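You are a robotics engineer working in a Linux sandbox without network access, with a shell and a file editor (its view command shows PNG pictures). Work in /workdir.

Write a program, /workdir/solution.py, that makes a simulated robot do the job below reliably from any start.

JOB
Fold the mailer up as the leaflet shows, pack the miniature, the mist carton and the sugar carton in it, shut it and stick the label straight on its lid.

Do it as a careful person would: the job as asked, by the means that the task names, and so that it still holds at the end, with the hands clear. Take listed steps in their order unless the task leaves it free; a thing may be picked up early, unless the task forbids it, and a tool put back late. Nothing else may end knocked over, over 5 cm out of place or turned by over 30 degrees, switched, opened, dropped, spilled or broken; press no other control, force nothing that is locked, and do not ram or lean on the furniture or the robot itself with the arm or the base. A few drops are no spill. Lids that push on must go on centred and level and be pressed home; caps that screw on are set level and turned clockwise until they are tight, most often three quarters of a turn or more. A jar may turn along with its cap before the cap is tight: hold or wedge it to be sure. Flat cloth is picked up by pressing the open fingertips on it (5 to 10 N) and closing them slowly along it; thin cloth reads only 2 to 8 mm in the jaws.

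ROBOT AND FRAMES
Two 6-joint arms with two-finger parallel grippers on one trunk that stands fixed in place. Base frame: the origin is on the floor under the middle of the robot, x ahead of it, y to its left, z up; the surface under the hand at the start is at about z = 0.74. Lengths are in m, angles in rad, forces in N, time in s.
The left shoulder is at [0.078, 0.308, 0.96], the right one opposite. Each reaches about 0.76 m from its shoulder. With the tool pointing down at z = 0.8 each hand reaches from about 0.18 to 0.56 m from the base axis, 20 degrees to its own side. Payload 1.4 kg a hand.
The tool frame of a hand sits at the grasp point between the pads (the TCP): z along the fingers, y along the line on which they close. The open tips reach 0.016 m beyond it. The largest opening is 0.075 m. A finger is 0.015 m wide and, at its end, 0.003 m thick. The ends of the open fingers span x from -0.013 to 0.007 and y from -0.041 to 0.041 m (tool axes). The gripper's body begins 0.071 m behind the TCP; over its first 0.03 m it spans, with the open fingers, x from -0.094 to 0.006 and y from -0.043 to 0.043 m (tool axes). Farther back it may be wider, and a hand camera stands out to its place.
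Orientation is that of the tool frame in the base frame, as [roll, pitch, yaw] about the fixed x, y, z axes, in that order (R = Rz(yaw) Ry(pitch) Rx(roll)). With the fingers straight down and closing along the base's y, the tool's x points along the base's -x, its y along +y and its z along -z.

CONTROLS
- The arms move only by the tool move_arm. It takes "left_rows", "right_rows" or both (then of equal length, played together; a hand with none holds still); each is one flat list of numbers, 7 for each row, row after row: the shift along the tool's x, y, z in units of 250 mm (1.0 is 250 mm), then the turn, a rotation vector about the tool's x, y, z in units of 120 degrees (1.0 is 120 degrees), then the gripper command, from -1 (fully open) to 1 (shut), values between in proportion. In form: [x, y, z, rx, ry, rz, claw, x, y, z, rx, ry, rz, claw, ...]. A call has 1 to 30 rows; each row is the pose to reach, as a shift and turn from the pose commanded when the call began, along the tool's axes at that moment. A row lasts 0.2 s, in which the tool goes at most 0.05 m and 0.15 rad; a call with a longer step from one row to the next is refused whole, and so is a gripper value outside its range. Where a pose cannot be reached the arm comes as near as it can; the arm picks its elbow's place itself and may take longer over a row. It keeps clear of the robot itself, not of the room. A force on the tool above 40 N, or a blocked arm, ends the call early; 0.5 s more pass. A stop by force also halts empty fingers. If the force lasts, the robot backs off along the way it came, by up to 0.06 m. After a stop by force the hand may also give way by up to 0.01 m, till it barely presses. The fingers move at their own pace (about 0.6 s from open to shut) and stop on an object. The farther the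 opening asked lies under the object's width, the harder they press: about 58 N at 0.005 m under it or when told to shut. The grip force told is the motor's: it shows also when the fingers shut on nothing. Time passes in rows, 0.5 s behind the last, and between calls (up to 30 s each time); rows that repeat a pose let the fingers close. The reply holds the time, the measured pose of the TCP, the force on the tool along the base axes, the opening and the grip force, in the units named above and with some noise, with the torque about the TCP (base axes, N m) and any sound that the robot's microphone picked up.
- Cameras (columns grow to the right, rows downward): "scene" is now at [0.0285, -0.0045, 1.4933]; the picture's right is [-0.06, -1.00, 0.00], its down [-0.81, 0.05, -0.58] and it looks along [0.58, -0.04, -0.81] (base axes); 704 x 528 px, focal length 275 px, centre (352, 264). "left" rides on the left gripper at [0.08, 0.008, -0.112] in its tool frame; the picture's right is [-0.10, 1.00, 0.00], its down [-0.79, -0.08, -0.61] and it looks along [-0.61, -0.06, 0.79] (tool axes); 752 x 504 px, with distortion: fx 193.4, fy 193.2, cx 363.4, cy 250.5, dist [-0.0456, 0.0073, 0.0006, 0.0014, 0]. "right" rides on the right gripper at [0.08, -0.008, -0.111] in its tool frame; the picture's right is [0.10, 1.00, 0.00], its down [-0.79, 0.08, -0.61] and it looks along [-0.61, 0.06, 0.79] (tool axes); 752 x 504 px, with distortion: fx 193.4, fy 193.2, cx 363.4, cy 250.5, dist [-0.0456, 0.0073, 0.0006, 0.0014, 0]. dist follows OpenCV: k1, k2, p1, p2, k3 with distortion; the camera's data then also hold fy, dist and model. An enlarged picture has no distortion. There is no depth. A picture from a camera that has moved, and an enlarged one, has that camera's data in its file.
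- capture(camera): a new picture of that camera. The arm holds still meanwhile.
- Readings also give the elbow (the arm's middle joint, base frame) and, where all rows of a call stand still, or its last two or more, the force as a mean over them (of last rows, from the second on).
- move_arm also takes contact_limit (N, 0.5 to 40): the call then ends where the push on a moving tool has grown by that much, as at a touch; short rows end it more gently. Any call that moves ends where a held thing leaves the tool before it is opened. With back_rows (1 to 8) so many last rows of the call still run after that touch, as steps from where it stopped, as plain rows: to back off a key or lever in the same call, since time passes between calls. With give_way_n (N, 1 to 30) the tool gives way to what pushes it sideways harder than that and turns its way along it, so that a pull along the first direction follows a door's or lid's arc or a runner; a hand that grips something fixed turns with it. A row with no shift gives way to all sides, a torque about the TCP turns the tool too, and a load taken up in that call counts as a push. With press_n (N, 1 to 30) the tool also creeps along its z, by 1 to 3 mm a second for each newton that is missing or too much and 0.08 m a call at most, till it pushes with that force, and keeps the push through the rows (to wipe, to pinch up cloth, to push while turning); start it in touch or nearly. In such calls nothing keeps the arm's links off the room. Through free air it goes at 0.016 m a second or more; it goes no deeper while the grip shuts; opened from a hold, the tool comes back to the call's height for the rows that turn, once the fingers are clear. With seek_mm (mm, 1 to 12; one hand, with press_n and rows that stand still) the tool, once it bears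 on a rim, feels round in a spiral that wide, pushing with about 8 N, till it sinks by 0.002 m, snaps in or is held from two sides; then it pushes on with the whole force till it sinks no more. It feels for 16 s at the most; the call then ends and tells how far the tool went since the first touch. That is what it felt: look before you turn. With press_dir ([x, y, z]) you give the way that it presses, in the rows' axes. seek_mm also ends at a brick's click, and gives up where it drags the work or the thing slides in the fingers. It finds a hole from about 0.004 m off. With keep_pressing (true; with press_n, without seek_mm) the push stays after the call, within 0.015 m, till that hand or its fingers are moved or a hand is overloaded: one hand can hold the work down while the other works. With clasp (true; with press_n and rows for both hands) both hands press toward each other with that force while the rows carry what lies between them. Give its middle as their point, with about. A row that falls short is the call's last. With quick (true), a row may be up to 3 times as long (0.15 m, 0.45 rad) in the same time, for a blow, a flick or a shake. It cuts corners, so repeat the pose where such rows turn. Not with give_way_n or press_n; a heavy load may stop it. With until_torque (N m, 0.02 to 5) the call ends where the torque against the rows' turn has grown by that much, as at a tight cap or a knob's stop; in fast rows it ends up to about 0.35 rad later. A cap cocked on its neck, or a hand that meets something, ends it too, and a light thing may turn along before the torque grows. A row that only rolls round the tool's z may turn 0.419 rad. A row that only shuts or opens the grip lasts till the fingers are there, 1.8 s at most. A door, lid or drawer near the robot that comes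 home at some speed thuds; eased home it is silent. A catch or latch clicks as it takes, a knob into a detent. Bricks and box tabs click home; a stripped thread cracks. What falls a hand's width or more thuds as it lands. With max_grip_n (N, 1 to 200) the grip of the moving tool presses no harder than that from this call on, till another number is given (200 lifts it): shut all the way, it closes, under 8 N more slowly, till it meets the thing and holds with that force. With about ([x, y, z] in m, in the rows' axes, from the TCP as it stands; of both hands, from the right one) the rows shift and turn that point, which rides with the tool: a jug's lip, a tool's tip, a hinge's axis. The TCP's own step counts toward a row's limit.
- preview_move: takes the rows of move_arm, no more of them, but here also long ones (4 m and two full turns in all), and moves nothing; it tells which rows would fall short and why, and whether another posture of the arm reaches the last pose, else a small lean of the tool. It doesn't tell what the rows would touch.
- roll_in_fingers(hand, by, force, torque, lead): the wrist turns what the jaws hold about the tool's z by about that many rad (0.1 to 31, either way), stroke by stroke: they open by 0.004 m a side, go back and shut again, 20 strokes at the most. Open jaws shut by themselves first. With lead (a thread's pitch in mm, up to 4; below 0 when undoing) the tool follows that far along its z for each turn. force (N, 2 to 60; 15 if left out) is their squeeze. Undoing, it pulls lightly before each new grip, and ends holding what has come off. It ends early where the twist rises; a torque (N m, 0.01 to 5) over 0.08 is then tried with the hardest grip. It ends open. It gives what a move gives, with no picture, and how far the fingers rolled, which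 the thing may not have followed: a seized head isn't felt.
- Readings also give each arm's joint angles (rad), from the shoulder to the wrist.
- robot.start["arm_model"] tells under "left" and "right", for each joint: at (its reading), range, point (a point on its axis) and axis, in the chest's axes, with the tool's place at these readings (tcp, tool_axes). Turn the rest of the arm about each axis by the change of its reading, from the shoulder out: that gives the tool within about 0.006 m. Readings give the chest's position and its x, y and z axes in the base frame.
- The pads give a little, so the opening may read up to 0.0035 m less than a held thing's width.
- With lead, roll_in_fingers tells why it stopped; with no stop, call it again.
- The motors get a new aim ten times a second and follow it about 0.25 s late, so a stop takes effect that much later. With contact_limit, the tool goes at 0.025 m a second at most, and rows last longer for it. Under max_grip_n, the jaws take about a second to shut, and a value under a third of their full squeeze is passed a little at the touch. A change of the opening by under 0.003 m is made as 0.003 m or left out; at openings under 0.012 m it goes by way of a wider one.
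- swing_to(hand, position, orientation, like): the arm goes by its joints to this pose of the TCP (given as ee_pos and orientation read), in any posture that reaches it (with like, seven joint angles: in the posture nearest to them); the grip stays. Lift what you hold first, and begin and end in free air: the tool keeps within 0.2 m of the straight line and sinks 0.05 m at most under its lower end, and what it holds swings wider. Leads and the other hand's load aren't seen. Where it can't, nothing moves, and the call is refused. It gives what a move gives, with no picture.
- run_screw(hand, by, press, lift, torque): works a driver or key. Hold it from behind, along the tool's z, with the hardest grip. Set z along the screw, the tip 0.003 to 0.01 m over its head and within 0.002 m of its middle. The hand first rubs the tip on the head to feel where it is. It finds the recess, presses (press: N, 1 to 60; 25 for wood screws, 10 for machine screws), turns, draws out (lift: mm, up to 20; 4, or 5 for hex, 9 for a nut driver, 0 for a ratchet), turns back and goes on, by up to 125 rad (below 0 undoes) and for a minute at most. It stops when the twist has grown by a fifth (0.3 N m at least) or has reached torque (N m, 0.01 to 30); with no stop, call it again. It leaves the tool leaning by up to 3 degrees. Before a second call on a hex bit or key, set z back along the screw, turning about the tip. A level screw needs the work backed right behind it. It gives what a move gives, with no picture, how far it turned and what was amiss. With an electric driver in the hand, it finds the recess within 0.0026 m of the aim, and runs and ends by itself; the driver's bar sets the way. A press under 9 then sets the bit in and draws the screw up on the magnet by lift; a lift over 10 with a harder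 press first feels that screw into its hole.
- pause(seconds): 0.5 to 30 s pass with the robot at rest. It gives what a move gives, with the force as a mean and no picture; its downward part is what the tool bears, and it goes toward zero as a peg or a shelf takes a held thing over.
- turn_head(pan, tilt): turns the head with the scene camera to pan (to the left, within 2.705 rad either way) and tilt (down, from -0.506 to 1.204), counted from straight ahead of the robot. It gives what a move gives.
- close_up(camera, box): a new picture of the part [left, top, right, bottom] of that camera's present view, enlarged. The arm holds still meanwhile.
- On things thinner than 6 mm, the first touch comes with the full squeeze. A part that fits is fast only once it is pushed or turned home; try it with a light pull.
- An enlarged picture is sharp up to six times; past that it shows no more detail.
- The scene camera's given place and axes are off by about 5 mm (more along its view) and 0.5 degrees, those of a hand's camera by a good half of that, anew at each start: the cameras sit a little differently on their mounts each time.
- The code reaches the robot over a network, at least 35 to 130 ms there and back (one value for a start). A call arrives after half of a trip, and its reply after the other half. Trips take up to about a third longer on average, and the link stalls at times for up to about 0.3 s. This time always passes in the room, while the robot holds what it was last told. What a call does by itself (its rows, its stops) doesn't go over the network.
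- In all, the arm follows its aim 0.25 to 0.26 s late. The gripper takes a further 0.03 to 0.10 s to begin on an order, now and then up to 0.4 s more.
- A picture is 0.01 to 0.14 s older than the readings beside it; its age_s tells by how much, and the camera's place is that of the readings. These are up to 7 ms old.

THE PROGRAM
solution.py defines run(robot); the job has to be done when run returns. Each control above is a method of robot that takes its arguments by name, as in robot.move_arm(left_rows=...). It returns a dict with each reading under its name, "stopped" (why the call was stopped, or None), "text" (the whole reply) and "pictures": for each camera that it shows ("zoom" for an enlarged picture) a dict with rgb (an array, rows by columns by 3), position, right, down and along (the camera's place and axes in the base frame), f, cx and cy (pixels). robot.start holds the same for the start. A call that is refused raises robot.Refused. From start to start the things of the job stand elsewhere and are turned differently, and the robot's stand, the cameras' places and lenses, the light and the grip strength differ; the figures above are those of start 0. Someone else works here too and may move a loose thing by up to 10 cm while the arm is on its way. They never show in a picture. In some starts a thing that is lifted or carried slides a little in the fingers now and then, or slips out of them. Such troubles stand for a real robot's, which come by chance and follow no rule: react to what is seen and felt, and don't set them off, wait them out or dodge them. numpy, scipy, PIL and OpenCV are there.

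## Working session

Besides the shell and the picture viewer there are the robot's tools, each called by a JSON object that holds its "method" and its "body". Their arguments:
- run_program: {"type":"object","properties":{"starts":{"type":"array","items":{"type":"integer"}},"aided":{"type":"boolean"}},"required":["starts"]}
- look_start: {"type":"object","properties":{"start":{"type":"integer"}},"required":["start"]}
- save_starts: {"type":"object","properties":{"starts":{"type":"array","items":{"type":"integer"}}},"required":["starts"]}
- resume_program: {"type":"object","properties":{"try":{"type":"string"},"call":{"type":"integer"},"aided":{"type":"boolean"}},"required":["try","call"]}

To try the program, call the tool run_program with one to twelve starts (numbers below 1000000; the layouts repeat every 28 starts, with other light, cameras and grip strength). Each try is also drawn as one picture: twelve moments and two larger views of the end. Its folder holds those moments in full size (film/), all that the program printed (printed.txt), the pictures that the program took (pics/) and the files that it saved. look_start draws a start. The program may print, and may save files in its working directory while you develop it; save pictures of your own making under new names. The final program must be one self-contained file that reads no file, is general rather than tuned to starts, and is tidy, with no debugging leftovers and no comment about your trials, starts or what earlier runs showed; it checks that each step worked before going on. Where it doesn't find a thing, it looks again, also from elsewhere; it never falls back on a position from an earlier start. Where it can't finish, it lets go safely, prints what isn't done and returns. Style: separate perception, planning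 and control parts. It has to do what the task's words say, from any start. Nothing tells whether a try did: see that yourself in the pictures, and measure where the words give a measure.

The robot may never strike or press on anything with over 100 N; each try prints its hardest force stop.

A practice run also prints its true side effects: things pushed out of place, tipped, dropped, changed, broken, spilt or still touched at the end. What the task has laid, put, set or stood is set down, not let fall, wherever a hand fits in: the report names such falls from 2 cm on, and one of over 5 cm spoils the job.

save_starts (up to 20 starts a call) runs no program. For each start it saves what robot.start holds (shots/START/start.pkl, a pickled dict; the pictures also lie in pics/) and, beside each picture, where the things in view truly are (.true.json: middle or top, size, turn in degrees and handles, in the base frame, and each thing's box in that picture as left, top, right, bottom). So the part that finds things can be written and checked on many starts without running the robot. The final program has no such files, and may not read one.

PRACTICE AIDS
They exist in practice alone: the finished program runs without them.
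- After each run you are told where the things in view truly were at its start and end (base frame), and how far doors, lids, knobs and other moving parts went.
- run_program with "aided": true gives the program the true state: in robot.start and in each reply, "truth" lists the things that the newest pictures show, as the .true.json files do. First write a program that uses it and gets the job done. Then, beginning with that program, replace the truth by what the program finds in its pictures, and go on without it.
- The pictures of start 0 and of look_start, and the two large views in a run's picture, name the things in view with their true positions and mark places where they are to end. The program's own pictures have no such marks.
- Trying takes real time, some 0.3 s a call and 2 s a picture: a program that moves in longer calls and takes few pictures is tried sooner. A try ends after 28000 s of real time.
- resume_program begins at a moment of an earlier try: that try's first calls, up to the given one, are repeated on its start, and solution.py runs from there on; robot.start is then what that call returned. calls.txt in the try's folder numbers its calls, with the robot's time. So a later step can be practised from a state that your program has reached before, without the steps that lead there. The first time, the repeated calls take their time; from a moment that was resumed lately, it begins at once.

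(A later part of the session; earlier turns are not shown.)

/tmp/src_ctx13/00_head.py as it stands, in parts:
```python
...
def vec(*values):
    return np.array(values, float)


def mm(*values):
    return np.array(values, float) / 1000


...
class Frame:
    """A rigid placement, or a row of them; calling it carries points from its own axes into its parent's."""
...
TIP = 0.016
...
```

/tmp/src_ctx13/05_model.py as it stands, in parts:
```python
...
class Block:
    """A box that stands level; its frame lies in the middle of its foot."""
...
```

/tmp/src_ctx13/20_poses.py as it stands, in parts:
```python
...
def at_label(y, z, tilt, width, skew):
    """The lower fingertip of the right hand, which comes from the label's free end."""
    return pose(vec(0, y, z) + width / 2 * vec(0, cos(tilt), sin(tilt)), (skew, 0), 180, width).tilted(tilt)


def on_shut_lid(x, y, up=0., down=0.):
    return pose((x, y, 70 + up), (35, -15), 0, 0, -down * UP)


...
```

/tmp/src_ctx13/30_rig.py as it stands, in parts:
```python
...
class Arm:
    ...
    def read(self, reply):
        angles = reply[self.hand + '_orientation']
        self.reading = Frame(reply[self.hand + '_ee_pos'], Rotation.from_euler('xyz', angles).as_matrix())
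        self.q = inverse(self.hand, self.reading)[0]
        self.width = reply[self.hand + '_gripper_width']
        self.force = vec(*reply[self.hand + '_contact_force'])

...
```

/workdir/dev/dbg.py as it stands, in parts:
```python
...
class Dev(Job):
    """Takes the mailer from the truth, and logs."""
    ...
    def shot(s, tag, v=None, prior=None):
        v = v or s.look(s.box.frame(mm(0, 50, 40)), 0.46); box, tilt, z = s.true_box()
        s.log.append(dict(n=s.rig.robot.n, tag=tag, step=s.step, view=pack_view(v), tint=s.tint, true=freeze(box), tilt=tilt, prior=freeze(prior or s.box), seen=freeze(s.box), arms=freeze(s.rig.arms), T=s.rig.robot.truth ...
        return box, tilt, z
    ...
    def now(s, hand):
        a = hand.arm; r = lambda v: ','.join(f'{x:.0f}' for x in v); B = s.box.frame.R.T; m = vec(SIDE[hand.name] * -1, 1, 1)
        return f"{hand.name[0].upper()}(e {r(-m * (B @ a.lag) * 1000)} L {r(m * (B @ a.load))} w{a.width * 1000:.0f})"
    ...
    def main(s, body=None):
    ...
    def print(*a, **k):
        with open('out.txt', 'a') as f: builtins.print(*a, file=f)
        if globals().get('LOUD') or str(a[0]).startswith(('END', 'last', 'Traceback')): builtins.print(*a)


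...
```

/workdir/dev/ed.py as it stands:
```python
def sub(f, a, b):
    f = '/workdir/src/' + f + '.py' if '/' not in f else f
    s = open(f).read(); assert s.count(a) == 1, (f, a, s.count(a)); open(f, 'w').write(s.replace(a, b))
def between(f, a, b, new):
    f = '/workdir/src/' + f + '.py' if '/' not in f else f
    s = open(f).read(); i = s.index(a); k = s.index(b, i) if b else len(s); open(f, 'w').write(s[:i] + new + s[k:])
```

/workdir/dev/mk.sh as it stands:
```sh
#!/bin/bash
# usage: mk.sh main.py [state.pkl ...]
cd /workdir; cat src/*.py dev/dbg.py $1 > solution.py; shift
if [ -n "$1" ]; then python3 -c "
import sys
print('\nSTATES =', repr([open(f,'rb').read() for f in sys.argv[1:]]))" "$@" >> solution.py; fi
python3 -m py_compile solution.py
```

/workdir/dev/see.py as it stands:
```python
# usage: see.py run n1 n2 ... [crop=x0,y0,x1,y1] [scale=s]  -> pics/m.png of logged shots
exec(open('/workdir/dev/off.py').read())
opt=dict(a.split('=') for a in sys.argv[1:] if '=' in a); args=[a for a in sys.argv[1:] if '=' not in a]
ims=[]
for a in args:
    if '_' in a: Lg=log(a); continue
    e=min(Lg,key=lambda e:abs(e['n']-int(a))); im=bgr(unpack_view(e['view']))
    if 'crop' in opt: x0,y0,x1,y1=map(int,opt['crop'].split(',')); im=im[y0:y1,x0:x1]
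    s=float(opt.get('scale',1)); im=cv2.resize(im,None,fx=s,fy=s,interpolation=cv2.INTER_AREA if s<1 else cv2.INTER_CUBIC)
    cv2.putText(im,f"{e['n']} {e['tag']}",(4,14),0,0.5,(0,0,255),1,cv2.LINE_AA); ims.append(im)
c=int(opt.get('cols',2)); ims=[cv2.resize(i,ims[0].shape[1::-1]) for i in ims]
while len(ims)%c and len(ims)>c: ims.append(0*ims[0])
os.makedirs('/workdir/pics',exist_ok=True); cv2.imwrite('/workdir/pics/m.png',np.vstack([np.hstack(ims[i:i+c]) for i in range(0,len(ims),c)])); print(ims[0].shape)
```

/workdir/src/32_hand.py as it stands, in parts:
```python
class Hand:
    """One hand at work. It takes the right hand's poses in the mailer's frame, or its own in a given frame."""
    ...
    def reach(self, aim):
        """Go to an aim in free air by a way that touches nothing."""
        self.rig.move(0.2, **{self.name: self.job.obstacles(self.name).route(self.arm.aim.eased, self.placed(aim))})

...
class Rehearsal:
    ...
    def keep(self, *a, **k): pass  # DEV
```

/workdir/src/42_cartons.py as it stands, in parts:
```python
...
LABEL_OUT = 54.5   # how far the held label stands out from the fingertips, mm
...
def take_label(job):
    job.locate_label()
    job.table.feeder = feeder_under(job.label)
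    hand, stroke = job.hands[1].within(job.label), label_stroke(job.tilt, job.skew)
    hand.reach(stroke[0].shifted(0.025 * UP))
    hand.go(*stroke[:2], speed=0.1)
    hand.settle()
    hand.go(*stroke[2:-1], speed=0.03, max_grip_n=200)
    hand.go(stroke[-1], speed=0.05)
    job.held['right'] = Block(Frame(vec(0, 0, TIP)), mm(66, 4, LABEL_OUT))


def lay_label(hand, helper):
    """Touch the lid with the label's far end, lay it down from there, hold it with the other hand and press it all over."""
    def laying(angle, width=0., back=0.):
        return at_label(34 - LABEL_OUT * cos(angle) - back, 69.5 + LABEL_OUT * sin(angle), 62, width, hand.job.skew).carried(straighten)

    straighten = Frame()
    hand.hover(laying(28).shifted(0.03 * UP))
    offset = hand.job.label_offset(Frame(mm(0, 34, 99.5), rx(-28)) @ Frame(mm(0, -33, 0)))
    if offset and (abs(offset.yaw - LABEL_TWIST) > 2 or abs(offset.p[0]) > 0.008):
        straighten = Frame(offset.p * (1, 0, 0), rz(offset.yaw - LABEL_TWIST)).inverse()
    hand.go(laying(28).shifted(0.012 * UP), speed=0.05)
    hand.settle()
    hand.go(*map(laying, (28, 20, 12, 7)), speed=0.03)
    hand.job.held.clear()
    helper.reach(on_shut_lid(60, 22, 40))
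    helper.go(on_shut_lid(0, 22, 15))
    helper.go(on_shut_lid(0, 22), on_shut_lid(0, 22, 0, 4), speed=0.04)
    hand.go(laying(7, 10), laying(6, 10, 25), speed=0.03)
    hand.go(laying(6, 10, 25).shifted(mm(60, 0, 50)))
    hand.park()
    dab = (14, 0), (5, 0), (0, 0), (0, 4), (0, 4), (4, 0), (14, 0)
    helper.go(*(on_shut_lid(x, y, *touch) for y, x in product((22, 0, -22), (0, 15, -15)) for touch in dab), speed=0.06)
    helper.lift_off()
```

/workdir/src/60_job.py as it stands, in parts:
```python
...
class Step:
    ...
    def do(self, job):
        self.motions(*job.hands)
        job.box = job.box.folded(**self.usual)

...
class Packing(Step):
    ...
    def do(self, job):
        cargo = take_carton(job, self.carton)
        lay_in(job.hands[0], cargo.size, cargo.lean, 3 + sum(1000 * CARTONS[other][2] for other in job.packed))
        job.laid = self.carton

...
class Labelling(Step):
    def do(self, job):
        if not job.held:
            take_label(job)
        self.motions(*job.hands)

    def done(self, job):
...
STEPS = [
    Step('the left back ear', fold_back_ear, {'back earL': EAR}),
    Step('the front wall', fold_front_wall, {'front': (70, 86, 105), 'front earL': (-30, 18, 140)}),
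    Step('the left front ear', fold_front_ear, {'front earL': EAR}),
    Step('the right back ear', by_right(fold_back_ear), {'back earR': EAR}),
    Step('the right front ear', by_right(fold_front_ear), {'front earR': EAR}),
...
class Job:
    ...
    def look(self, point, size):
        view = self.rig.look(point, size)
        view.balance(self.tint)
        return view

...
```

View /workdir/pics/m.png

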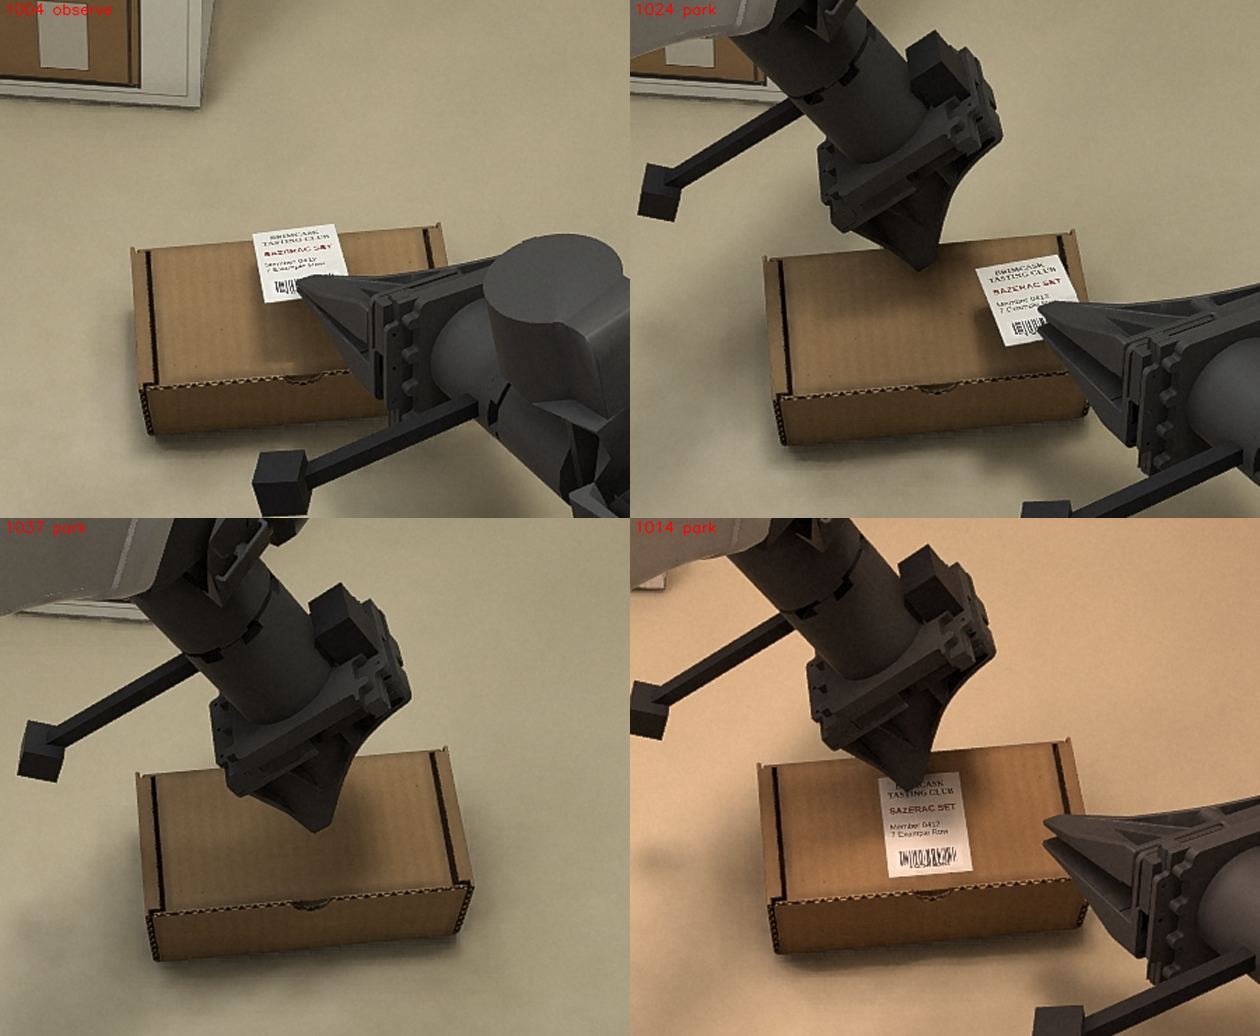

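```bash
cd /workdir && grep -n "def on_shut_lid" -A6 src/20_poses.py; sed -n 117,140p dev/dbg.py; cat > dev/k3.py <<'EOF'

def run(robot):
    j = Dev(robot); real = Hand.go
    def go(self, *a, **k):
        real(self, *a, **k)
        if j.rig.robot.n > 1005:
            j.shot('go', j.look(j.box.frame(mm(0, 0, 70)), 0.16)); t = j.rig.robot.truth; m = t.get('mailer'); l = t.get('label')
            print(j.rig.robot.n, j.now(self), l and (np.round(l['centre'], 4), l['yaw'], l.get('tilt')), m and (np.round(m['centre'], 4), m['yaw']))
    Hand.go = go
    j.main(lambda: STEPS[14].do(j))
EOF
bash dev/mk.sh dev/k3.py runs/087_start8/state987.pkl
```

```text
209:def on_shut_lid(x, y, up=0., down=0.):
210-    return pose((x, y, 70 + up), (35, -15), 0, 0, -down * UP)
211-
212-
213-def touches(box):
214-    """Ways in which a hand can press on the mailer to drag it: on flat card or on the shut lid."""
215-    if box.shut:
if 'sys' not in globals():
    import builtins
    def print(*a, **k):
        with open('out.txt', 'a') as f: builtins.print(*a, file=f)
        if globals().get('LOUD') or str(a[0]).startswith(('END', 'last', 'Traceback')): builtins.print(*a)


def _park(self, park=Hand.park):
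    if self.job.verbose and self.job.step >= 0 and np.linalg.norm(self.arm.aim.tips - self.job.box.frame.p) < 0.3:
        t = self.job.tell(*self.job.shot('park'))
        if t: print(f' {self.rig.robot.n} park', t)
    park(self)
Hand.park = _park


def _load(self):
    bent = (inverse(self.hand, self.command.frame)[0] - self.q) / FRICTION
    return np.linalg.lstsq(levers(self.hand, self.q) / (STIFFNESS * FRICTION)[:, None], bent, rcond=None)[0]
Arm.load = property(_load)
ArmModel.shyness = 0.
```

{"method": "resume_program", "body": {"try": "087_start8", "call": 987, "aided": true}}

```text
start 8: the program ran to its end; ended at 1108 s after 58 calls; force stops 0; side effects: none; picture: runs/088_start8/film.png
truly, at the start (base frame, m): mailer middle [0.329, -0.158, 0.741], turned -113.0 degrees; miniature middle [0.333, 0.326, 0.75], turned -147.0 degrees; mailer inside top [0.333, -0.16, 0.743], turned -113.0 degrees; mist carton middle [0.526, -0.019, 0.748], turned 43.0 degrees; sugar carton middle [0.511, 0.215, 0.748], turned -66.0 degrees; label middle [0.478, -0.415, 0.815], turned -77.0 degrees; mailer front wall middle [0.256, -0.127, 0.741], turned to 0.0 degrees (shut 90.0, open 0.0); mailer back wall middle [0.403, -0.189, 0.741], turned to -0.0 degrees (shut 90.0, open 0.0); mailer left front ear middle [0.3, -0.026, 0.741], turned to -0.0 degrees (shut 90.0, open 0.0); mailer right front ear middle [0.214, -0.229, 0.741], turned to -0.0 degrees (shut 90.0, open 0.0); mailer left outer wall middle [0.379, -0.041, 0.741], turned to -0.0 degrees (shut 90.0, open 0.0); mailer right outer wall middle [0.28, -0.275, 0.741], turned to -0.0 degrees (shut 90.0, open 0.0); mailer left back ear middle [0.445, -0.087, 0.741], turned to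 0.0 degrees (shut 90.0, open 0.0); mailer right back ear middle [0.358, -0.29, 0.741], turned to 0.0 degrees (shut 90.0, open 0.0); mailer left wall top middle [0.394, -0.007, 0.741], turned to -0.0 degrees (shut 90.0, open 0.0); mailer right wall top middle [0.265, -0.309, 0.741], turned to -0.0 degrees (shut 90.0, open 0.0)
truly, at the end (base frame, m): mailer middle [0.4, -0.02, 0.741], turned -85.0 degrees; miniature middle [0.402, -0.019, 0.753], turned 94.0 degrees; mailer inside top [0.404, -0.02, 0.743], turned -85.0 degrees; mist carton middle [0.406, -0.021, 0.771], turned 94.0 degrees; sugar carton middle [0.396, -0.017, 0.788], turned -86.0 degrees; label middle [0.394, -0.022, 0.808], turned -83.0 degrees; mailer lid middle [0.4, -0.02, 0.806], turned to 91.5 degrees (shut 90.0, open 0.0); mailer tuck flap middle [0.356, -0.024, 0.774], turned to 88.1 degrees (shut 90.0, open 0.0); mailer front wall middle [0.353, -0.024, 0.775], turned to 89.2 degrees (shut 90.0, open 0.0); mailer right wall top middle [0.408, -0.11, 0.809], turned to 82.2 degrees (shut 90.0, open 0.0); mailer back wall middle [0.445, -0.016, 0.775], turned to 91.1 degrees (shut 90.0, open 0.0); mailer right lid wing middle [0.409, -0.097, 0.783], turned to 100.2 degrees (shut 90.0, open 0.0); mailer left wall top middle [0.392, 0.07, 0.808], turned to 94.7 degrees (shut 90.0, open 0.0); mailer left lid wing middle [0.395, 0.058, 0.783], turned to 100.6 degrees (shut 90.0, open 0.0); mailer right inner wall middle [0.408, -0.106, 0.777], turned to 97.1 degrees (shut 90.0, open 0.0); mailer right front ear middle [0.382, -0.112, 0.774], turned to 89.4 degrees (shut 90.0, open 0.0)
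truly, parts that move: mailer front wall turns from 90 (shut) to 0 (open) degrees: 0 at the start, 0 to 147.5 on the way, 89.2 at the end; mailer back wall turns from 90 (shut) to 0 (open) degrees: -0 at the start, -0.1 to 91.1 on the way, 91.1 at the end; mailer left front ear turns from 90 (shut) to 0 (open) degrees: -0 at the start, -29.5 to 152.2 on the way, 89.4 at the end; mailer right front ear turns from 90 (shut) to 0 (open) degrees: -0 at the start, -29.4 to 153.2 on the way, 89.4 at the end; mailer left outer wall turns from 90 (shut) to 0 (open) degrees: -0 at the start, -4.2 to 90.4 on the way, 89.6 at the end; mailer right outer wall turns from 90 (shut) to 0 (open) degrees: -0 at the start, -0 to 90 on the way, 89.6 at the end; mailer left back ear turns from 90 (shut) to 0 (open) degrees: 0 at the start, 0 to 161.7 on the way, 89.4 at the end; mailer right back ear turns from 90 (shut) to 0 (open) degrees: 0 at the start, 0 to 160.2 on the way, 89.4 at the end
last state 1045 t 1108.3
```

```bash
cd /workdir && cat runs/088_start8/out.txt | cut -c1-170; python3 dev/see.py 088_start8 1016 1022 1025 1028 crop=100,40,640,490 scale=1
```

```text
 1005 obs |-0,3,-0 wL~90 wR~90
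#1006 held label (array([ 0.0037, -0.0058,  0.    ]), np.float64(-0.6991149747522768))
1009 R(e -0,-1,-2 L 0,-1,1 w0) (array([ 0.399, -0.02 ,  0.834]), -83.0, 32) (array([ 0.4  , -0.02 ,  0.742]), -85.0)
1016 R(e 1,-2,-2 L 0,-0,1 w0) (array([ 0.396, -0.022,  0.815]), -83.0, 1) (array([ 0.4  , -0.02 ,  0.742]), -85.0)
1021 L(e 1,-1,-1 L -0,-0,-1 w0) (array([ 0.396, -0.022,  0.815]), -83.0, 1) (array([ 0.4  , -0.02 ,  0.742]), -85.0)
1024 L(e 1,-0,8 L -2,-0,-8 w0) (array([ 0.396, -0.022,  0.815]), -83.0, 3) (array([ 0.4  , -0.02 ,  0.741]), -85.0)
1027 R(e 1,-2,-1 L 1,-1,2 w10) (array([ 0.394, -0.022,  0.81 ]), -83.0, 3) (array([ 0.4  , -0.02 ,  0.741]), -85.0)
1030 R(e -0,-1,1 L 3,-3,2 w10) (array([ 0.394, -0.022,  0.81 ]), -83.0, 3) (array([ 0.4  , -0.02 ,  0.741]), -85.0)
 1031 park |-0,3,-0
1042 L(e 1,-3,-4 L 0,0,1 w0) (array([ 0.394, -0.022,  0.808]), -83.0, 3) (array([ 0.4  , -0.02 ,  0.741]), -85.0)
1045 L(e 0,-1,-1 L 1,-0,1 w0) (array([ 0.394, -0.022,  0.808]), -83.0, 3) (array([ 0.4  , -0.02 ,  0.741]), -85.0)
last state 1045 t 1108.3
(450, 540, 3)
```

View /workdir/pics/m.png

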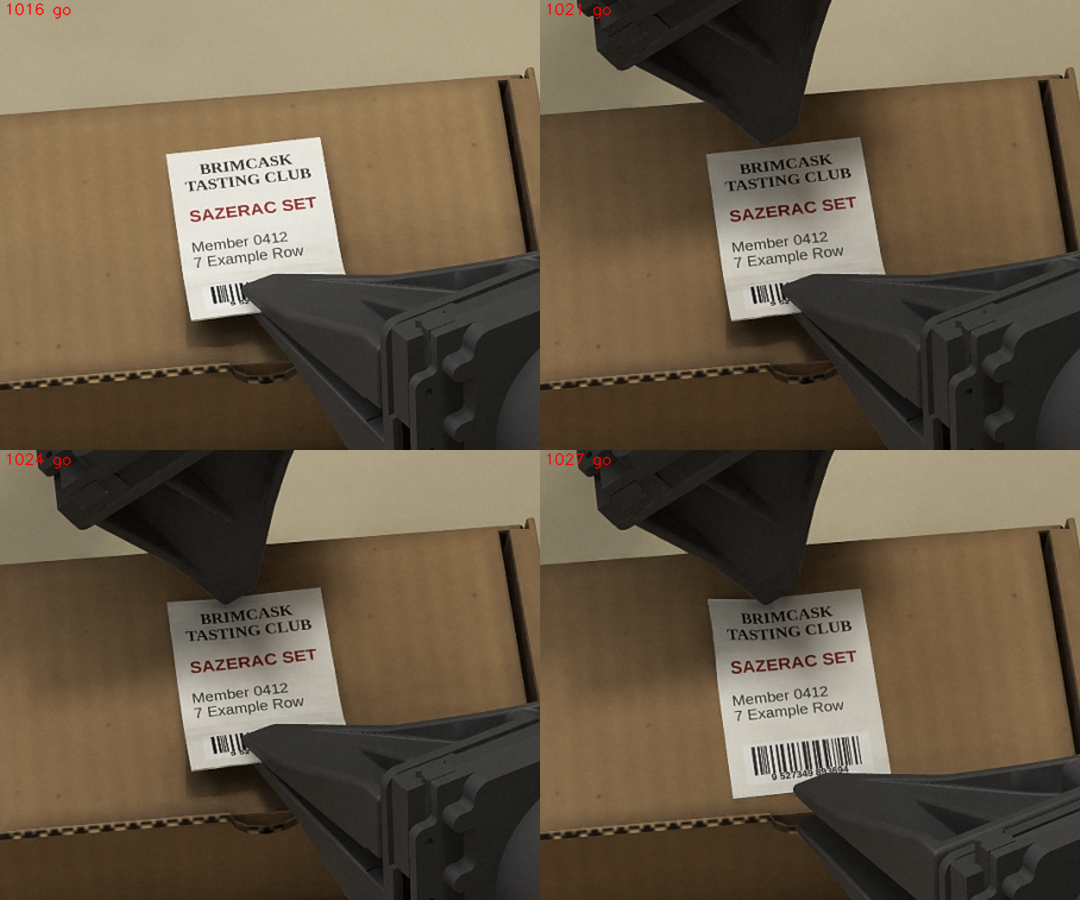

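```bash
cd /workdir && cat > /tmp/e3.py <<'EOF'
exec(open('/workdir/dev/ed.py').read())
sub('42_cartons','''    hand.go(stroke[-1], speed=0.05)
    job.held['right'] = Block(Frame(vec(0, 0, TIP)), mm(66, 4, LABEL_OUT))
''','''    hand.go(stroke[-1], speed=0.05)
''')
sub('42_cartons','at_label(34 - LABEL_OUT','at_label(36 - LABEL_OUT')
sub('42_cartons','Frame(mm(0, 34, 99.5)','Frame(mm(0, 36, 99.5)')
sub('42_cartons','''    helper.reach(on_shut_lid(60, 22, 40))
    helper.go(on_shut_lid(0, 22, 15))
    helper.go(on_shut_lid(0, 22), on_shut_lid(0, 22, 0, 4), speed=0.04)
''','''    helper.reach(on_shut_lid(60, 22, 40))
    helper.go(on_shut_lid(0, 14, 15))
    helper.go(on_shut_lid(0, 13), on_shut_lid(0, 13, 0, 5), speed=0.04)
''')
sub('42_cartons','product((22, 0, -22), (0, 15, -15))','product((20, -2, -24), (0, 15, -15))')
sub('60_job','''        if not job.held:
            take_label(job)
        self.motions(*job.hands)
''','''        """A label that was laid but is not on the lid has stuck to a finger, and is laid again."""
        if not job.held and job.laid != 'label':
            take_label(job)
        job.held['right'] = Block(Frame(vec(0, 0, TIP)), mm(66, 4, LABEL_OUT))
        self.motions(*job.hands)
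        job.laid = 'label'
''')
EOF
python3 /tmp/e3.py; cat >> dev/k3.py <<'EOF'
    for y in (13, 10, 7, 4, 1, -2):
        if y == 13:
            j.R.reach(at_label(-18, 86, 62, 10, j.skew)); j.L.go(on_shut_lid(0, 22, 10))
        try: j.L.go(on_shut_lid(0, y, 10, 5)); print('ok', y)
        except Trouble as e: print(y, e); break
    j.keep()
EOF
sed -i 's/j.R.reach(at_label(-18, 86, 62, 10, j.skew)); j.L.go(on_shut_lid(0, 22, 10))/j.L.go(on_shut_lid(0, 30, 20)); j.R.reach(at_label(-60, 110, 62, 10, j.skew)); j.R.go(at_label(-18, 86, 62, 10, j.skew))/' dev/k3.py
bash dev/mk.sh dev/k3.py runs/087_start8/state987.pkl; bash dev/o.sh 087 174 13 13; bash dev/o.sh 087 187 6 6 | head -30; grep -n "def shut_lid" -B48 -A42 src/40_fold.py
```

```text
--- 174
== 13 shutting the lid state947 t=996
#957 drawn 6/6 to [ 0.415 -0.   ] -80
 962 park |1,-7,-1
 965 obs moved 2,-7,-1
 979 side top 7 L(e -0,2,0 L -1,-0,-8 w30) 
 982 side top 13 L(e 1,1,-2 L -1,0,-13 w30) tL=87 iL=92 
 985 side top 20 L(e 2,-3,-5 L -0,-0,-19 w30) tL=95 iL=84 
   lag/extra  -6/-0.5 1/-0.2 -2/-0.4 3/-0.1 -1/-0.3 0/-0.1 1/0.0 -1/-0.2 10/-1.0 13/-1.0 13/-1.0 19/-1.0 18/-1.0 18/-1.0
 1019 tucked R(e -6,26,17 L -0,2,-2 w72) Lid=20 Fl=65 |-3,4,3
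shutting the lid: the flap does not go in
 1037 SEARCH
 1039 SEARCH
 1041 obs MIS 0.16
 1042 obs Lid~24 Fl~9
== 13 shutting the lid state1042 t=1066
 1045 obs Fl~9
 1056 side top 7 L(e -1,1,-0 L 1,-0,-7 w29) 
 1059 side top 13 L(e -1,-2,-2 L 2,-0,-11 w29) 
 1062 side top 20 L(e 1,-2,-5 L 1,-0,-18 w29) 
 1063 obs Fl~9
   lag/extra  -11/-1.0 -6/-1.0 -4/-1.0 -4/-1.0 -4/-1.0 -3/-1.0 3/-1.0 9/-0.7 8/-0.7 8/-0.6 10/-0.4 11/-0.6 12/-1.0 18/-0.6 19/-1.0 19/-1.0
 1100 tucked R(e -3,26,18 L -1,2,-3 w72) Lid=29 Fl=97 wL=105 |-17,20,16
shutting the lid: the flap does not go in
 1111 obs Lid=21 Fl=68 wL=101  Fl~9 moved -11,1,5
 1118 SEARCH
 1120 SEARCH
 1122 obs MIS 0.15
 1123 obs Lid~24 Fl~74
== 13 shutting the lid state1123 t=1122
 1135 side top 7 L(e -0,-1,-0 L 0,-0,-7 w29) 
 1138 side top 13 L(e 0,-2,-2 L 1,-0,-12 w29) 
 1141 side top 20 L(e 3,-4,-5 L 1,-0,-19 w29) 
   lag/extra  -6/-0.2 -7/-1.0 -6/-1.0 -4/-1.0 -4/-1.0 -2/-1.0 5/-0.3 2/-0.4 5/0.4 3/0.4 4/0.9
 1169 tucked R(e 6,5,3 L -1,6,-3 w72) Lid=57 Fl=115 
 1172 astride R(e 3,12,6 L -1,2,-8 w52) Lid=54 |-2,8,5
 1175 67 R(e 2,12,3 L -1,-2,-7 w66) Fl=110 |-2,8,5
   lag/extra  8/0.2 0/-1.0 -2/-1.0 -1/-1.0
 1190 home R(e 3,8,-6 L -1,-2,-17 w69) Lid=92 Fl=88 |-2,8,5
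 1193 park |-2,8,5
 1196 park |-2,8,5
 1199 obs moved -3,7,5
--- 187
== 6 the right wall state654 t=740
#664 drawn 8/8 to [ 0.39 -0.  ] -90
 669 park F=90 |5,-2,-0
 684 raised L(e 2,-2,-3 L 0,-1,5 w9) 
#686 STOP stopped in row 2 (right hand): the arm was blocked; the commanded pose is now the measured one
the right wall: a move was stopped (stopped in row 2 (right hand): the arm was blocked; the commanded pose is now the measured one)
 704 obs oR~-0
== 6 the right wall state704 t=790
#714 drawn 4/4 to [ 0.39 -0.  ] -90
 734 raised L(e 2,-1,-2 L 0,-0,4 w9) 
 741 obs oR=11 tR=6 iR=6 |3,-2,-0
 744 90 R(e -1,0,2 L -2,0,-3 w58) oR=86 |3,-2,-0
 750 inside R(e -6,-4,0 L 8,1,1 w32) beR=89 oR=89 tR=97 iR=65 |3,-1,-0
 753 out 15 R(e 2,-3,4 L 15,2,0 w32) L(e 2,-1,-2 L 7,0,-13 w9) |8,0,-0
 756 down R(e 5,-8,0 L 15,2,-15 w32) L(e 1,-1,-2 L 7,0,-13 w9) tR=94 iR=69 |9,0,-1
 761 out 16 R(e 18,-2,7 L 13,1,3 w32) L(e -0,-1,-2 L 8,0,-13 w9) tR=70 iR=110 |11,0,-0
#763 heard: click
 764 down R(e 21,-8,-6 L 14,0,-12 w32) L(e -2,-1,-2 L 8,0,-13 w9) tR=81 iR=99 |12,-1,-1
 773 park |11,0,-0
 782 park |6,-1,-0
 785 obs oR~91
251-    lid = hand.job.box.angles['lid']
252-    start = behind_wing(0, lid, 12, 0)
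253-    hand.reach(start.shifted(mm(45, 0, 40)))
254-    hand.go(start)
255-    hand.go(*(behind_wing(a, np.interp(a, (0, 45), (lid, -8))) for a in steps(0, 172, 10)), speed=0.07)
256-    hand.job.note(172, hand)
257-    hand.wait(4)
258-    hand.go(*(behind_wing(a, -12, 4, 0) for a in steps(172, 80, 15)), speed=0.08)
259-    hand.go(hand.aim.shifted(mm(50, 0, 20)))
260-    hand.job.box = hand.job.box.folded(**{'wing' + hand.side: 100})
261-    hand.park()
262-    release_box(holder)
263-
264-
265-def fold_flap(hand, holder):
266-    grip_box(holder)
267-    lid = hand.job.box.angles['lid']
268-    hand.reach(on_flap(0, lid, 60, 60, -lid))
269-    hand.go(on_flap(0, lid, 60, 0, -lid))
270-    hand.go(on_flap(10, -10, 30), on_flap(10, -10), on_flap(10, -10), speed=0.06)
271-    hand.go(*(on_flap(a, np.interp(a, (10, 100), (-10, -28))) for a in steps(10, 100, 8)), speed=0.08)
272-    hand.job.note('folded', hand)
273-    hand.wait(4)
274-    hand.go(*(on_flap(a, -22) for a in steps(100, 58, 10)), on_flap(58, -22, 40), on_flap(58, -22, 40, 60))
275-    hand.job.box = hand.job.box.folded(flap=55)
276-    hand.park()
277-    release_box(holder)
278-
279-
280-def hold_by_side(hand):
281-    """Hold the box down by the top of its side wall, out of the way of the lid's wing."""
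282-    for x in (86.5, 83.5, 80.5):
283-        hand.hover(on_side_top(x, 30))
284-        hand.go(on_side_top(x, 6), speed=0.06)
285-        hand.settle()
286-        hand.go(on_side_top(x, 0, 3), speed=0.04)
287-        for force in (7, 13, 20):
288-            hand.go(on_side_top(x, 0, force), speed=0.04)
289-            hand.job.note(f'side top {force}', hand)
290-            if hand.lag[2] > 0.014:
291-                break
292-        else:
293-            hand.rig.brace = hand.name
294-            return
295-        hand.go(on_side_top(x + 30, 0, force), on_side_top(x + 30), on_side_top(x + 30, 30), speed=0.06)
296-    raise Trouble('the fingers slip off the side wall')
297-
298-
299:def shut_lid(hand, holder):
300-    """Push the flap in while the lid comes down, so that it goes behind the front wall; then press the lid home."""
301-    hold_by_side(holder)
302-    hand.job.observe()
303-    lid, flap = hand.job.box.angles['lid'], max(hand.job.box.angles['flap'], 45)
304-    start = over_flap(lid, flap, 12)
305-    hand.reach(start.shifted(mm(30, 0, 40)))
306-    hand.go(start)
307-    way = [(max(lid, a), b) for a, b in ((lid, flap), (0, 68), (15, 80), (25, 95), (28, 106)) if b >= flap]
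308-    way += [(a, 115) for a in np.linspace(np.clip(lid, 30, 40), 62, 5)]
309-    hand.follow([over_flap(a, b) for a, b in way], 4)
310-    hand.job.note('tucked', hand)
311-    if np.linalg.norm(hand.lag) > 0.018:
312-        raise Trouble('the flap does not go in')
313-    hand.go(over_flap(62, 115, width=52), on_lid(63, 22, 54, 5, 2.5), speed=0.04)
314-    hand.job.note('astride', hand)
315-    hand.go(on_lid(64, 12, 57, 6), on_lid(67, 5, 66, 6), speed=0.04)
316-    hand.job.note('67', hand)
317-    holder.lift_off()
318-    holder.go(on_side_top(120, 30), speed=0.06)
319-    hand.follow([on_lid(lid, 5, 68, 7) for lid in (76, 83, 90)], 5)
320-    hand.go(on_lid(90, 5, 68, 12), on_lid(90, 5, 68, 18), speed=0.04)
321-    hand.job.note('home', hand)
322-    hand.lift_off()
323-
324-
325-def move_by_wall(job, target):
326-    """Take the open box by its front wall and draw it toward another place."""
327-    def reaches():
328-        path = slide_path(job.box, target, job.table)
329-        return path, [stroke_length(hand.arm.model, on_box_front().of(hand.name), path, job.table) for hand in job.hands]
330-
331-    index = int(np.argmax(reaches()[1]))
332-    hand = job.hands[index]
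333-    grip_box(hand)
334-    path, lengths = reaches()
335-    count = max(int(lengths[index]), 1)
336-    hand.within(Frame()).go(*(on_box_front(down=1).of(hand.name).carried(path[k]) for k in range(count)), speed=0.06)
337-    job.box = Mailer(path[count - 1], job.box.angles)
338-    job.note(f'drawn {count}/{len(path.p)} to {job.box.frame.p[:2].round(3)} {job.box.frame.yaw:.0f}')
339-    release_box(hand)
340-
341-
```

{"method": "resume_program", "body": {"try": "087_start8", "call": 987, "aided": true}}

```text
start 8: the program ran to its end; ended at 1076 s after 44 calls; force stops 0; side effects: gs label is still touched; picture: runs/089_start8/film.png
truly, at the start (base frame, m): mailer middle [0.329, -0.158, 0.741], turned -113.0 degrees; miniature middle [0.333, 0.326, 0.75], turned -147.0 degrees; mailer inside top [0.333, -0.16, 0.743], turned -113.0 degrees; mist carton middle [0.526, -0.019, 0.748], turned 43.0 degrees; sugar carton middle [0.511, 0.215, 0.748], turned -66.0 degrees; label middle [0.478, -0.415, 0.815], turned -77.0 degrees; mailer front wall middle [0.256, -0.127, 0.741], turned to 0.0 degrees (shut 90.0, open 0.0); mailer back wall middle [0.403, -0.189, 0.741], turned to -0.0 degrees (shut 90.0, open 0.0); mailer left front ear middle [0.3, -0.026, 0.741], turned to -0.0 degrees (shut 90.0, open 0.0); mailer right front ear middle [0.214, -0.229, 0.741], turned to -0.0 degrees (shut 90.0, open 0.0); mailer left outer wall middle [0.379, -0.041, 0.741], turned to -0.0 degrees (shut 90.0, open 0.0); mailer right outer wall middle [0.28, -0.275, 0.741], turned to -0.0 degrees (shut 90.0, open 0.0); mailer left back ear middle [0.445, -0.087, 0.741], turned to 0.0 degrees (shut 90.0, open 0.0); mailer right back ear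 middle [0.358, -0.29, 0.741], turned to 0.0 degrees (shut 90.0, open 0.0); mailer left wall top middle [0.394, -0.007, 0.741], turned to -0.0 degrees (shut 90.0, open 0.0); mailer right wall top middle [0.265, -0.309, 0.741], turned to -0.0 degrees (shut 90.0, open 0.0)
truly, at the end (base frame, m): mailer middle [0.398, -0.02, 0.741], turned -85.0 degrees; label middle [0.401, -0.028, 0.821], turned -95.0 degrees; mailer lid middle [0.398, -0.02, 0.806], turned to 91.5 degrees (shut 90.0, open 0.0); mailer back wall middle [0.444, -0.016, 0.775], turned to 91.1 degrees (shut 90.0, open 0.0); mailer tuck flap middle [0.354, -0.024, 0.774], turned to 88.1 degrees (shut 90.0, open 0.0); mailer front wall middle [0.351, -0.024, 0.775], turned to 89.2 degrees (shut 90.0, open 0.0); mailer left lid wing middle [0.393, 0.057, 0.783], turned to 100.6 degrees (shut 90.0, open 0.0); mailer left wall top middle [0.39, 0.07, 0.808], turned to 94.8 degrees (shut 90.0, open 0.0); mailer right wall top middle [0.406, -0.11, 0.809], turned to 82.2 degrees (shut 90.0, open 0.0); mailer left inner wall middle [0.39, 0.066, 0.775], turned to 84.6 degrees (shut 90.0, open 0.0); mailer right lid wing middle [0.407, -0.097, 0.783], turned to 100.2 degrees (shut 90.0, open 0.0); mailer left outer wall middle [0.389, 0.073, 0.775], turned to 89.6 degrees (shut 90.0, open 0.0); mailer right inner wall middle [0.406, -0.106, 0.777], turned to 97.1 degrees (shut 90.0, open 0.0); mailer left front ear middle [0.363, 0.067, 0.774], turned to 89.4 degrees (shut 90.0, open 0.0); mailer right outer wall middle [0.407, -0.113, 0.775], turned to 89.6 degrees (shut 90.0, open 0.0); mailer leaflet middle [0.707, 0.245, 0.873], turned -95.0 degrees
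truly, parts that move: mailer front wall turns from 90 (shut) to 0 (open) degrees: 0 at the start, 0 to 89.2 on the way, 89.2 at the end; mailer back wall turns from 90 (shut) to 0 (open) degrees: -0 at the start, -0 to 91.1 on the way, 91.1 at the end; mailer left front ear turns from 90 (shut) to 0 (open) degrees: -0 at the start, -0 to 89.4 on the way, 89.4 at the end; mailer right front ear turns from 90 (shut) to 0 (open) degrees: -0 at the start, -0 to -0 on the way, -0 at the end; mailer left outer wall turns from 90 (shut) to 0 (open) degrees: -0 at the start, -0 to 89.6 on the way, 89.6 at the end; mailer right outer wall turns from 90 (shut) to 0 (open) degrees: -0 at the start, -0 to 89.6 on the way, 89.6 at the end; mailer left back ear turns from 90 (shut) to 0 (open) degrees: 0 at the start, 0 to 0 on the way, 0 at the end; mailer right back ear turns from 90 (shut) to 0 (open) degrees: 0 at the start, 0 to 0 on the way, 0 at the end
Traceback (most recent call last):
  File "solution.py", line 2579, in main
    (body or s.work)()
    ~~~~~~~~~~~~~~~~^^
  File "solution.py", line 2621, in <lambda>
    j.main(lambda: STEPS[14].do(j))
                   ~~~~~~~~~~~~^^^
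  File "solution.py", line 2203, in do
    self.motions(*job.hands)
    ~~~~~~~~~~~~^^^^^^^^^^^^
  File "solution.py", line 2213, in <lambda>
    return lambda left, right: motions(right, left)
                               ~~~~~~~^^^^^^^^^^^^^
  File "solution.py", line 2125, in lay_label
    hand.hover(laying(28).shifted(0.03 * UP))
    ~~~~~~~~~~^^^^^^^^^^^^^^^^^^^^^^^^^^^^^^^
  File "solution.py", line 1552, in hover
    self.job.observe()
    ~~~~~~~~~~~~~~~~^^
  File "solution.py", line 2567, in observe
    seen = ' '.join(f'{SHORT[n]}~{a:.0f}' for n, a in s.box.angles.items() if n in doubts or (n in fresh and abs(a - box.angles[n]) > 10) or (not box and abs(a - prior.angles[n]) > 8))
  File "solution.py", line 2567, in <genexpr>
    seen = ' '.join(f'{SHORT[n]}~{a:.0f}' for n, a in s.box.angles.items() if n in doubts or (n in fresh and abs(a - box.angles[n]) > 10) or (not box and abs(a - prior.angles[n]) > 8))
                                                                                                                     ^^^^^^^^^^
AttributeError: 'NoneType' object has no attribute 'angles'

last state 1005 t 1061.3
```

```bash
cd /workdir && sed -i 's/or (n in fresh and abs/or (box and n in fresh and abs/' dev/dbg.py; cat runs/089_start8/calls.txt | tr '\n' ';' | cut -c1-900; python3 dev/see.py 089_start8 1005 088_start8 1005 crop=250,130,520,350 scale=2.2
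```

```text
1 0.1 s preview_move;2 2.6 s move_arm;3 3.7 s turn_head;4 3.8 s capture;5 4.4 s close_up;6 4.6 s close_up;7 4.8 s close_up;8 5.0 s close_up;9 5.1 s close_up;10 5.3 s preview_move;11 9.2 s move_arm;12 9.3 s capture;13 9.9 s preview_move;14 13.0 s move_arm;15 13.1 s capture;16 13.6 s preview_move;17 16.5 s move_arm;18 16.6 s capture;19 16.9 s preview_move;20 21.2 s move_arm;21 21.3 s capture;22 21.5 s preview_move;23 24.2 s move_arm;24 24.3 s capture;25 24.5 s preview_move;26 27.9 s move_arm;27 27.9 s capture;28 28.2 s preview_move;29 34.4 s move_arm;30 34.4 s capture;31 34.7 s preview_move;32 41.3 s move_arm;33 41.3 s preview_move;34 42.5 s move_arm;35 42.5 s preview_move;36 45.9 s move_arm;37 46.0 s capture;38 46.5 s preview_move;39 49.6 s move_arm;40 49.7 s capture;41 50.2 s preview_move;42 53.8 s move_arm;43 53.8 s capture;44 54.0 s preview_move;45 56.7 s move_arm;46 56.8 s capture;47 
(484, 594, 3)
```

View /workdir/pics/m.png

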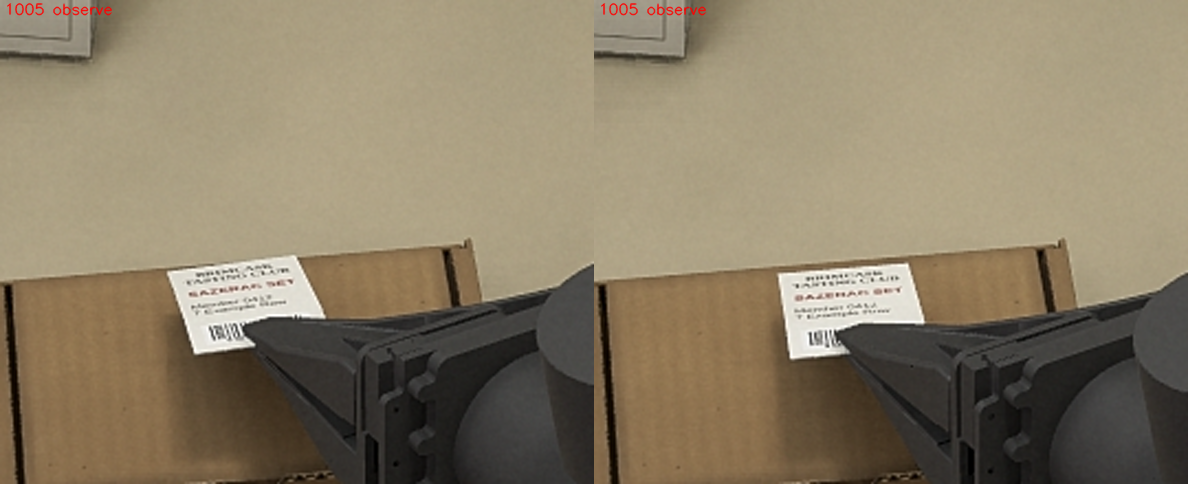

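```bash
cd /workdir && grep -c "left the tool" runs/087_*/out.txt | tr '\n' ' '; cat src/30_rig.py | sed -n 1,215p
```

```text
runs/087_start144/out.txt:0 runs/087_start151/out.txt:0 runs/087_start154/out.txt:1 runs/087_start156/out.txt:0 runs/087_start17/out.txt:1 runs/087_start173/out.txt:1 runs/087_start174/out.txt:1 runs/087_start177/out.txt:0 runs/087_start186/out.txt:0 runs/087_start187/out.txt:1 runs/087_start33/out.txt:0 runs/087_start8/out.txt:0 

# ----------------------------------------------------------------------------------------------
# Control
# ----------------------------------------------------------------------------------------------

FRICTION = vec(.0045, .012, .0095, .007, .0075, .006)   # how far each joint stays behind its command, rad
BACKLASH = vec(.003, .0007, .0007, .0009, .0026, .002)


class Arm:
    """One arm's state: what it was told, and what that takes to overcome friction."""

    def __init__(self, hand, reply):
        self.hand, self.model = hand, ArmModel(hand)
        self.read(reply)
        self.lash = np.zeros(6)
        self.restart(Aim(self.reading, self.width))

    def read(self, reply):
        angles = reply[self.hand + '_orientation']
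        self.reading = Frame(reply[self.hand + '_ee_pos'], Rotation.from_euler('xyz', angles).as_matrix())
        self.q = inverse(self.hand, self.reading)[0]
        self.width = reply[self.hand + '_gripper_width']
        self.force = vec(*reply[self.hand + '_contact_force'])

    def restart(self, command):
        self.command, self.goal, self.lead = command, self.q, np.zeros(6)
        self.aim = Aim(self.tool, command.width)

    @property
    def true_q(self):
        return self.q - self.lash

    @property
    def tool(self):
        return self.model.tool(self.true_q)

    @property
    def lag(self):
        """How far the fingertips are from their aim."""
        return self.aim.tips - self.tool(vec(0, 0, TIP))

    @property
    def lacking(self):
        """The further push that would bring the fingertips to their aim."""
        arms = levers(self.hand, self.q)
        return np.linalg.solve(arms.T @ (arms / STIFFNESS[:, None]), self.lag)

    @property
    def parts(self):
        return self.model.parts(self.true_q, self.width)

    def refit(self, sights):
        fit_arm(self.model, sights)
        self.aim = Aim(self.model.tool(self.goal), self.aim.width)

    def shift(self, height):
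        self.model.x = self.model.x + height * np.eye(len(self.model.x))[2]
        self.aim = self.aim.shifted(height * UP)

    def advance(self, aim):
        """Carry the plan on to an aim; gives what the motors have to be told for it."""
        goal, _ = self.model.solve(aim.frame)
        joints = chain(self.hand, goal)[1]
        friction = FRICTION + vec(0, 0.019, 0, 0, 0, 0) * (np.linalg.norm(joints[4] - joints[0]) - 0.35)
        limit = np.maximum(friction, np.abs(self.lead) - np.abs(goal - self.goal))
        self.lead = np.clip(self.lead + 3 * (goal - self.goal), -limit, limit)
        self.lash = np.clip(self.lash + (goal - self.goal), -BACKLASH, BACKLASH)
        self.goal, self.aim = goal, aim
        give = levers(self.hand, goal) @ aim.push / STIFFNESS
        for share in np.linspace(1, 0, 21):
            told = forward(self.hand, np.clip(goal + self.lead + self.lash + share * give, Q_LO + 0.01, Q_HI - 0.01))
            if body_room(self.model, told, aim.width) > 0.003:
                break
        return Aim(told, aim.width)

    def rows(self, commands):
        """move_arm's rows for these commands."""
        rows, origin = [], self.command.frame.inverse()
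        for command in commands:
            step = origin @ command.frame
            rows += [*(step.p / 0.25), *(logv(step.R) / np.radians(120)), np.clip(1 - 2 * command.width / OPEN, -1, 1)]
        return [float(v) for v in rows]


def cut(here, plans, shift, turn, jaw):
    """Cut the hands' lists of aims into steps of limited size; the k-th aims of both are reached together."""
    paths = {hand: [] for hand in plans}
    for k in range(max(map(len, plans.values()))):
        there = {hand: plan[k] if k < len(plan) and plan[k] else here[hand] for hand, plan in plans.items()}
        count = 1
        for hand in plans:
            step = here[hand].frame.inverse() @ there[hand].frame
            count = max(count, np.linalg.norm(step.p) / shift, np.linalg.norm(logv(step.R)) / turn,
                        abs(there[hand].width - here[hand].width) / jaw,
                        np.linalg.norm(there[hand].push - here[hand].push) / 2.5)
        count = int(np.ceil(count - 1e-6))
        for hand in plans:
            paths[hand] += [here[hand].toward(there[hand], (i + 1) / count) for i in range(count)]
        here = there
    return paths


class Rig:
    """The robot, moved and read in the table's frame."""

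    def __init__(self, robot):
        self.robot, self.reply = robot, robot.start
        self.arms = {hand: Arm(hand, robot.start) for hand in HANDS}
        self.eye_error = Frame()
        self.overview = None
        self.brace = None   # the hand that holds the mailer down and pushes against the other
        self.clicks = 0

    def take(self, reply):
        self.reply = reply
        self.clicks += 'click' in reply['text'].partition('heard')[2]
        for arm in self.arms.values():
            arm.read(reply)

    def move(self, speed=0.12, options=None, **plans):
        """Take the hands through their lists of aims. A stop drops both hands' pushes, which are taken up again."""
        for hand, other in zip(HANDS, HANDS[::-1]):
            held = self.arms[hand].aim
            if hand == self.brace and hand not in plans:
                plans[hand] = [held.pushing(held.push * UP - aim.push * (0.5, 0.5, 0)) for aim in plans[other]]
        for _ in range(8):
            paths = cut({hand: self.arms[hand].aim for hand in plans}, plans, 0.2 * speed, min(0.12, 0.04 + 0.6 * speed), 0.026)
            for hand, path in paths.items():
                rooms = [self.arms[hand].model.solve(aim.frame)[1] for aim in path]
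                if min(rooms) < 0:
                    raise Trouble(f'the {hand} hand cannot reach {np.round(path[np.argmin(rooms)].frame.p, 3)}')
            pressing = {hand: [arm.aim] for hand, arm in self.arms.items() if hand not in plans and arm.aim.push.any()}
            plans = self.play(paths, options or {})
            if not plans:
                return
            if 'left the tool' not in self.reply['stopped']:
                break
            if pressing:
                self.move(0.06, **pressing)
        raise Trouble(f"a move was stopped ({self.reply['stopped']})")

    def play(self, paths, options):
        """Send the rows for these paths; gives what a stop has left of them."""
        commands = {hand: [self.arms[hand].advance(aim) for aim in path] for hand, path in paths.items()}
        commands = cut({hand: self.arms[hand].command for hand in paths}, commands, 0.049, 0.148, OPEN)
        first, count = 0, len(next(iter(commands.values())))
        while first < count:
            batch = self.approved({hand: part[first:first + 30] for hand, part in commands.items()})
            self.take(self.robot.move_arm(**self.rows(batch), **options))
            if self.reply['stopped']:
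                row = re.search(r'row (\d+)', self.reply['stopped'])
                done = min(first + (int(row[1]) - 1 if row else 0), count - 1)
                for hand, arm in self.arms.items():
                    arm.restart(Aim(arm.reading, (commands[hand][done] if hand in paths else arm.command).width))
                return {hand: path[done * len(path) // count:] for hand, path in paths.items()}
            for hand, part in batch.items():
                self.arms[hand].command = part[-1]
            first += len(part)
        return None

    def rows(self, batch):
        return {hand + '_rows': self.arms[hand].rows(part) for hand, part in batch.items()}

    def approved(self, batch):
        """As many of these commands as the robot can follow. It judges by the jaws' present opening, so the rest may do later."""
        while all(batch.values()):
            verdict = self.robot.preview_move(**self.rows(batch))['text']
            if 'fall short' not in verdict:
                return batch
            size = max(int(re.search(r'row (\d+)', verdict)[1]) - 2, 0)
            batch = {hand: part[:size] for hand, part in batch.items()}
        for hand in batch:
            arm = self.arms[hand]
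            arm.restart(arm.command)
            if f'{hand} hand would' in verdict and 'body' in verdict:
                arm.model.shyness = min(arm.model.shyness + 0.006, 0.018)
        raise Trouble(verdict)

    def settle(self, *hands, tolerance=0.0012, tries=2):
        """Take out what friction has left between a free hand and its aim."""
        for _ in range(tries):
            off = [h for h in hands if np.linalg.norm(self.arms[h].tool.p - self.arms[h].aim.frame.p) > tolerance]
            if not off:
                return
            for hand in off:
                arm = self.arms[hand]
                error = arm.goal - arm.true_q
                reverse = (error * arm.lead < 0) & (np.abs(error) > 0.002)
                arm.lead = np.where(reverse, np.sign(error) * 0.85 * FRICTION, arm.lead + error)
            self.play({hand: [self.arms[hand].aim] for hand in off}, {})

    def look(self, point=None, size=None):
        """A picture from the head camera: all of it, or enlarged to show size (m, top to bottom) round a point."""
        if point is None:
            view = self.overview = View(self.robot.capture(camera='scene')['pictures']['scene'])
        else:
            whole = self.overview
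            radius = max(size / 2 * whole.f[0] / ((point - whole.frame.p) @ whole.frame.R[:, 2]), 30) * vec(4 / 3, 1)
            radius = np.minimum(radius, whole.size / 2)
            middle = np.clip(whole.project(point), radius, whole.size - radius)
            box = [int(round(v)) for v in (*(middle - radius), *(middle + radius))]
            view = View(self.robot.close_up(camera='scene', box=box)['pictures']['zoom'])
        view.frame = self.eye_error @ view.frame
        return view

    def hand_view(self, hand):
        """A picture from a hand's camera, and that camera's mount on the tool."""
        arm = self.arms[hand]
        view = View(self.robot.capture(camera=hand)['pictures'][hand])
        mount = arm.reading.inverse() @ view.frame
        view.frame = arm.model.camera(arm.true_q, mount)
        return view, mount
```

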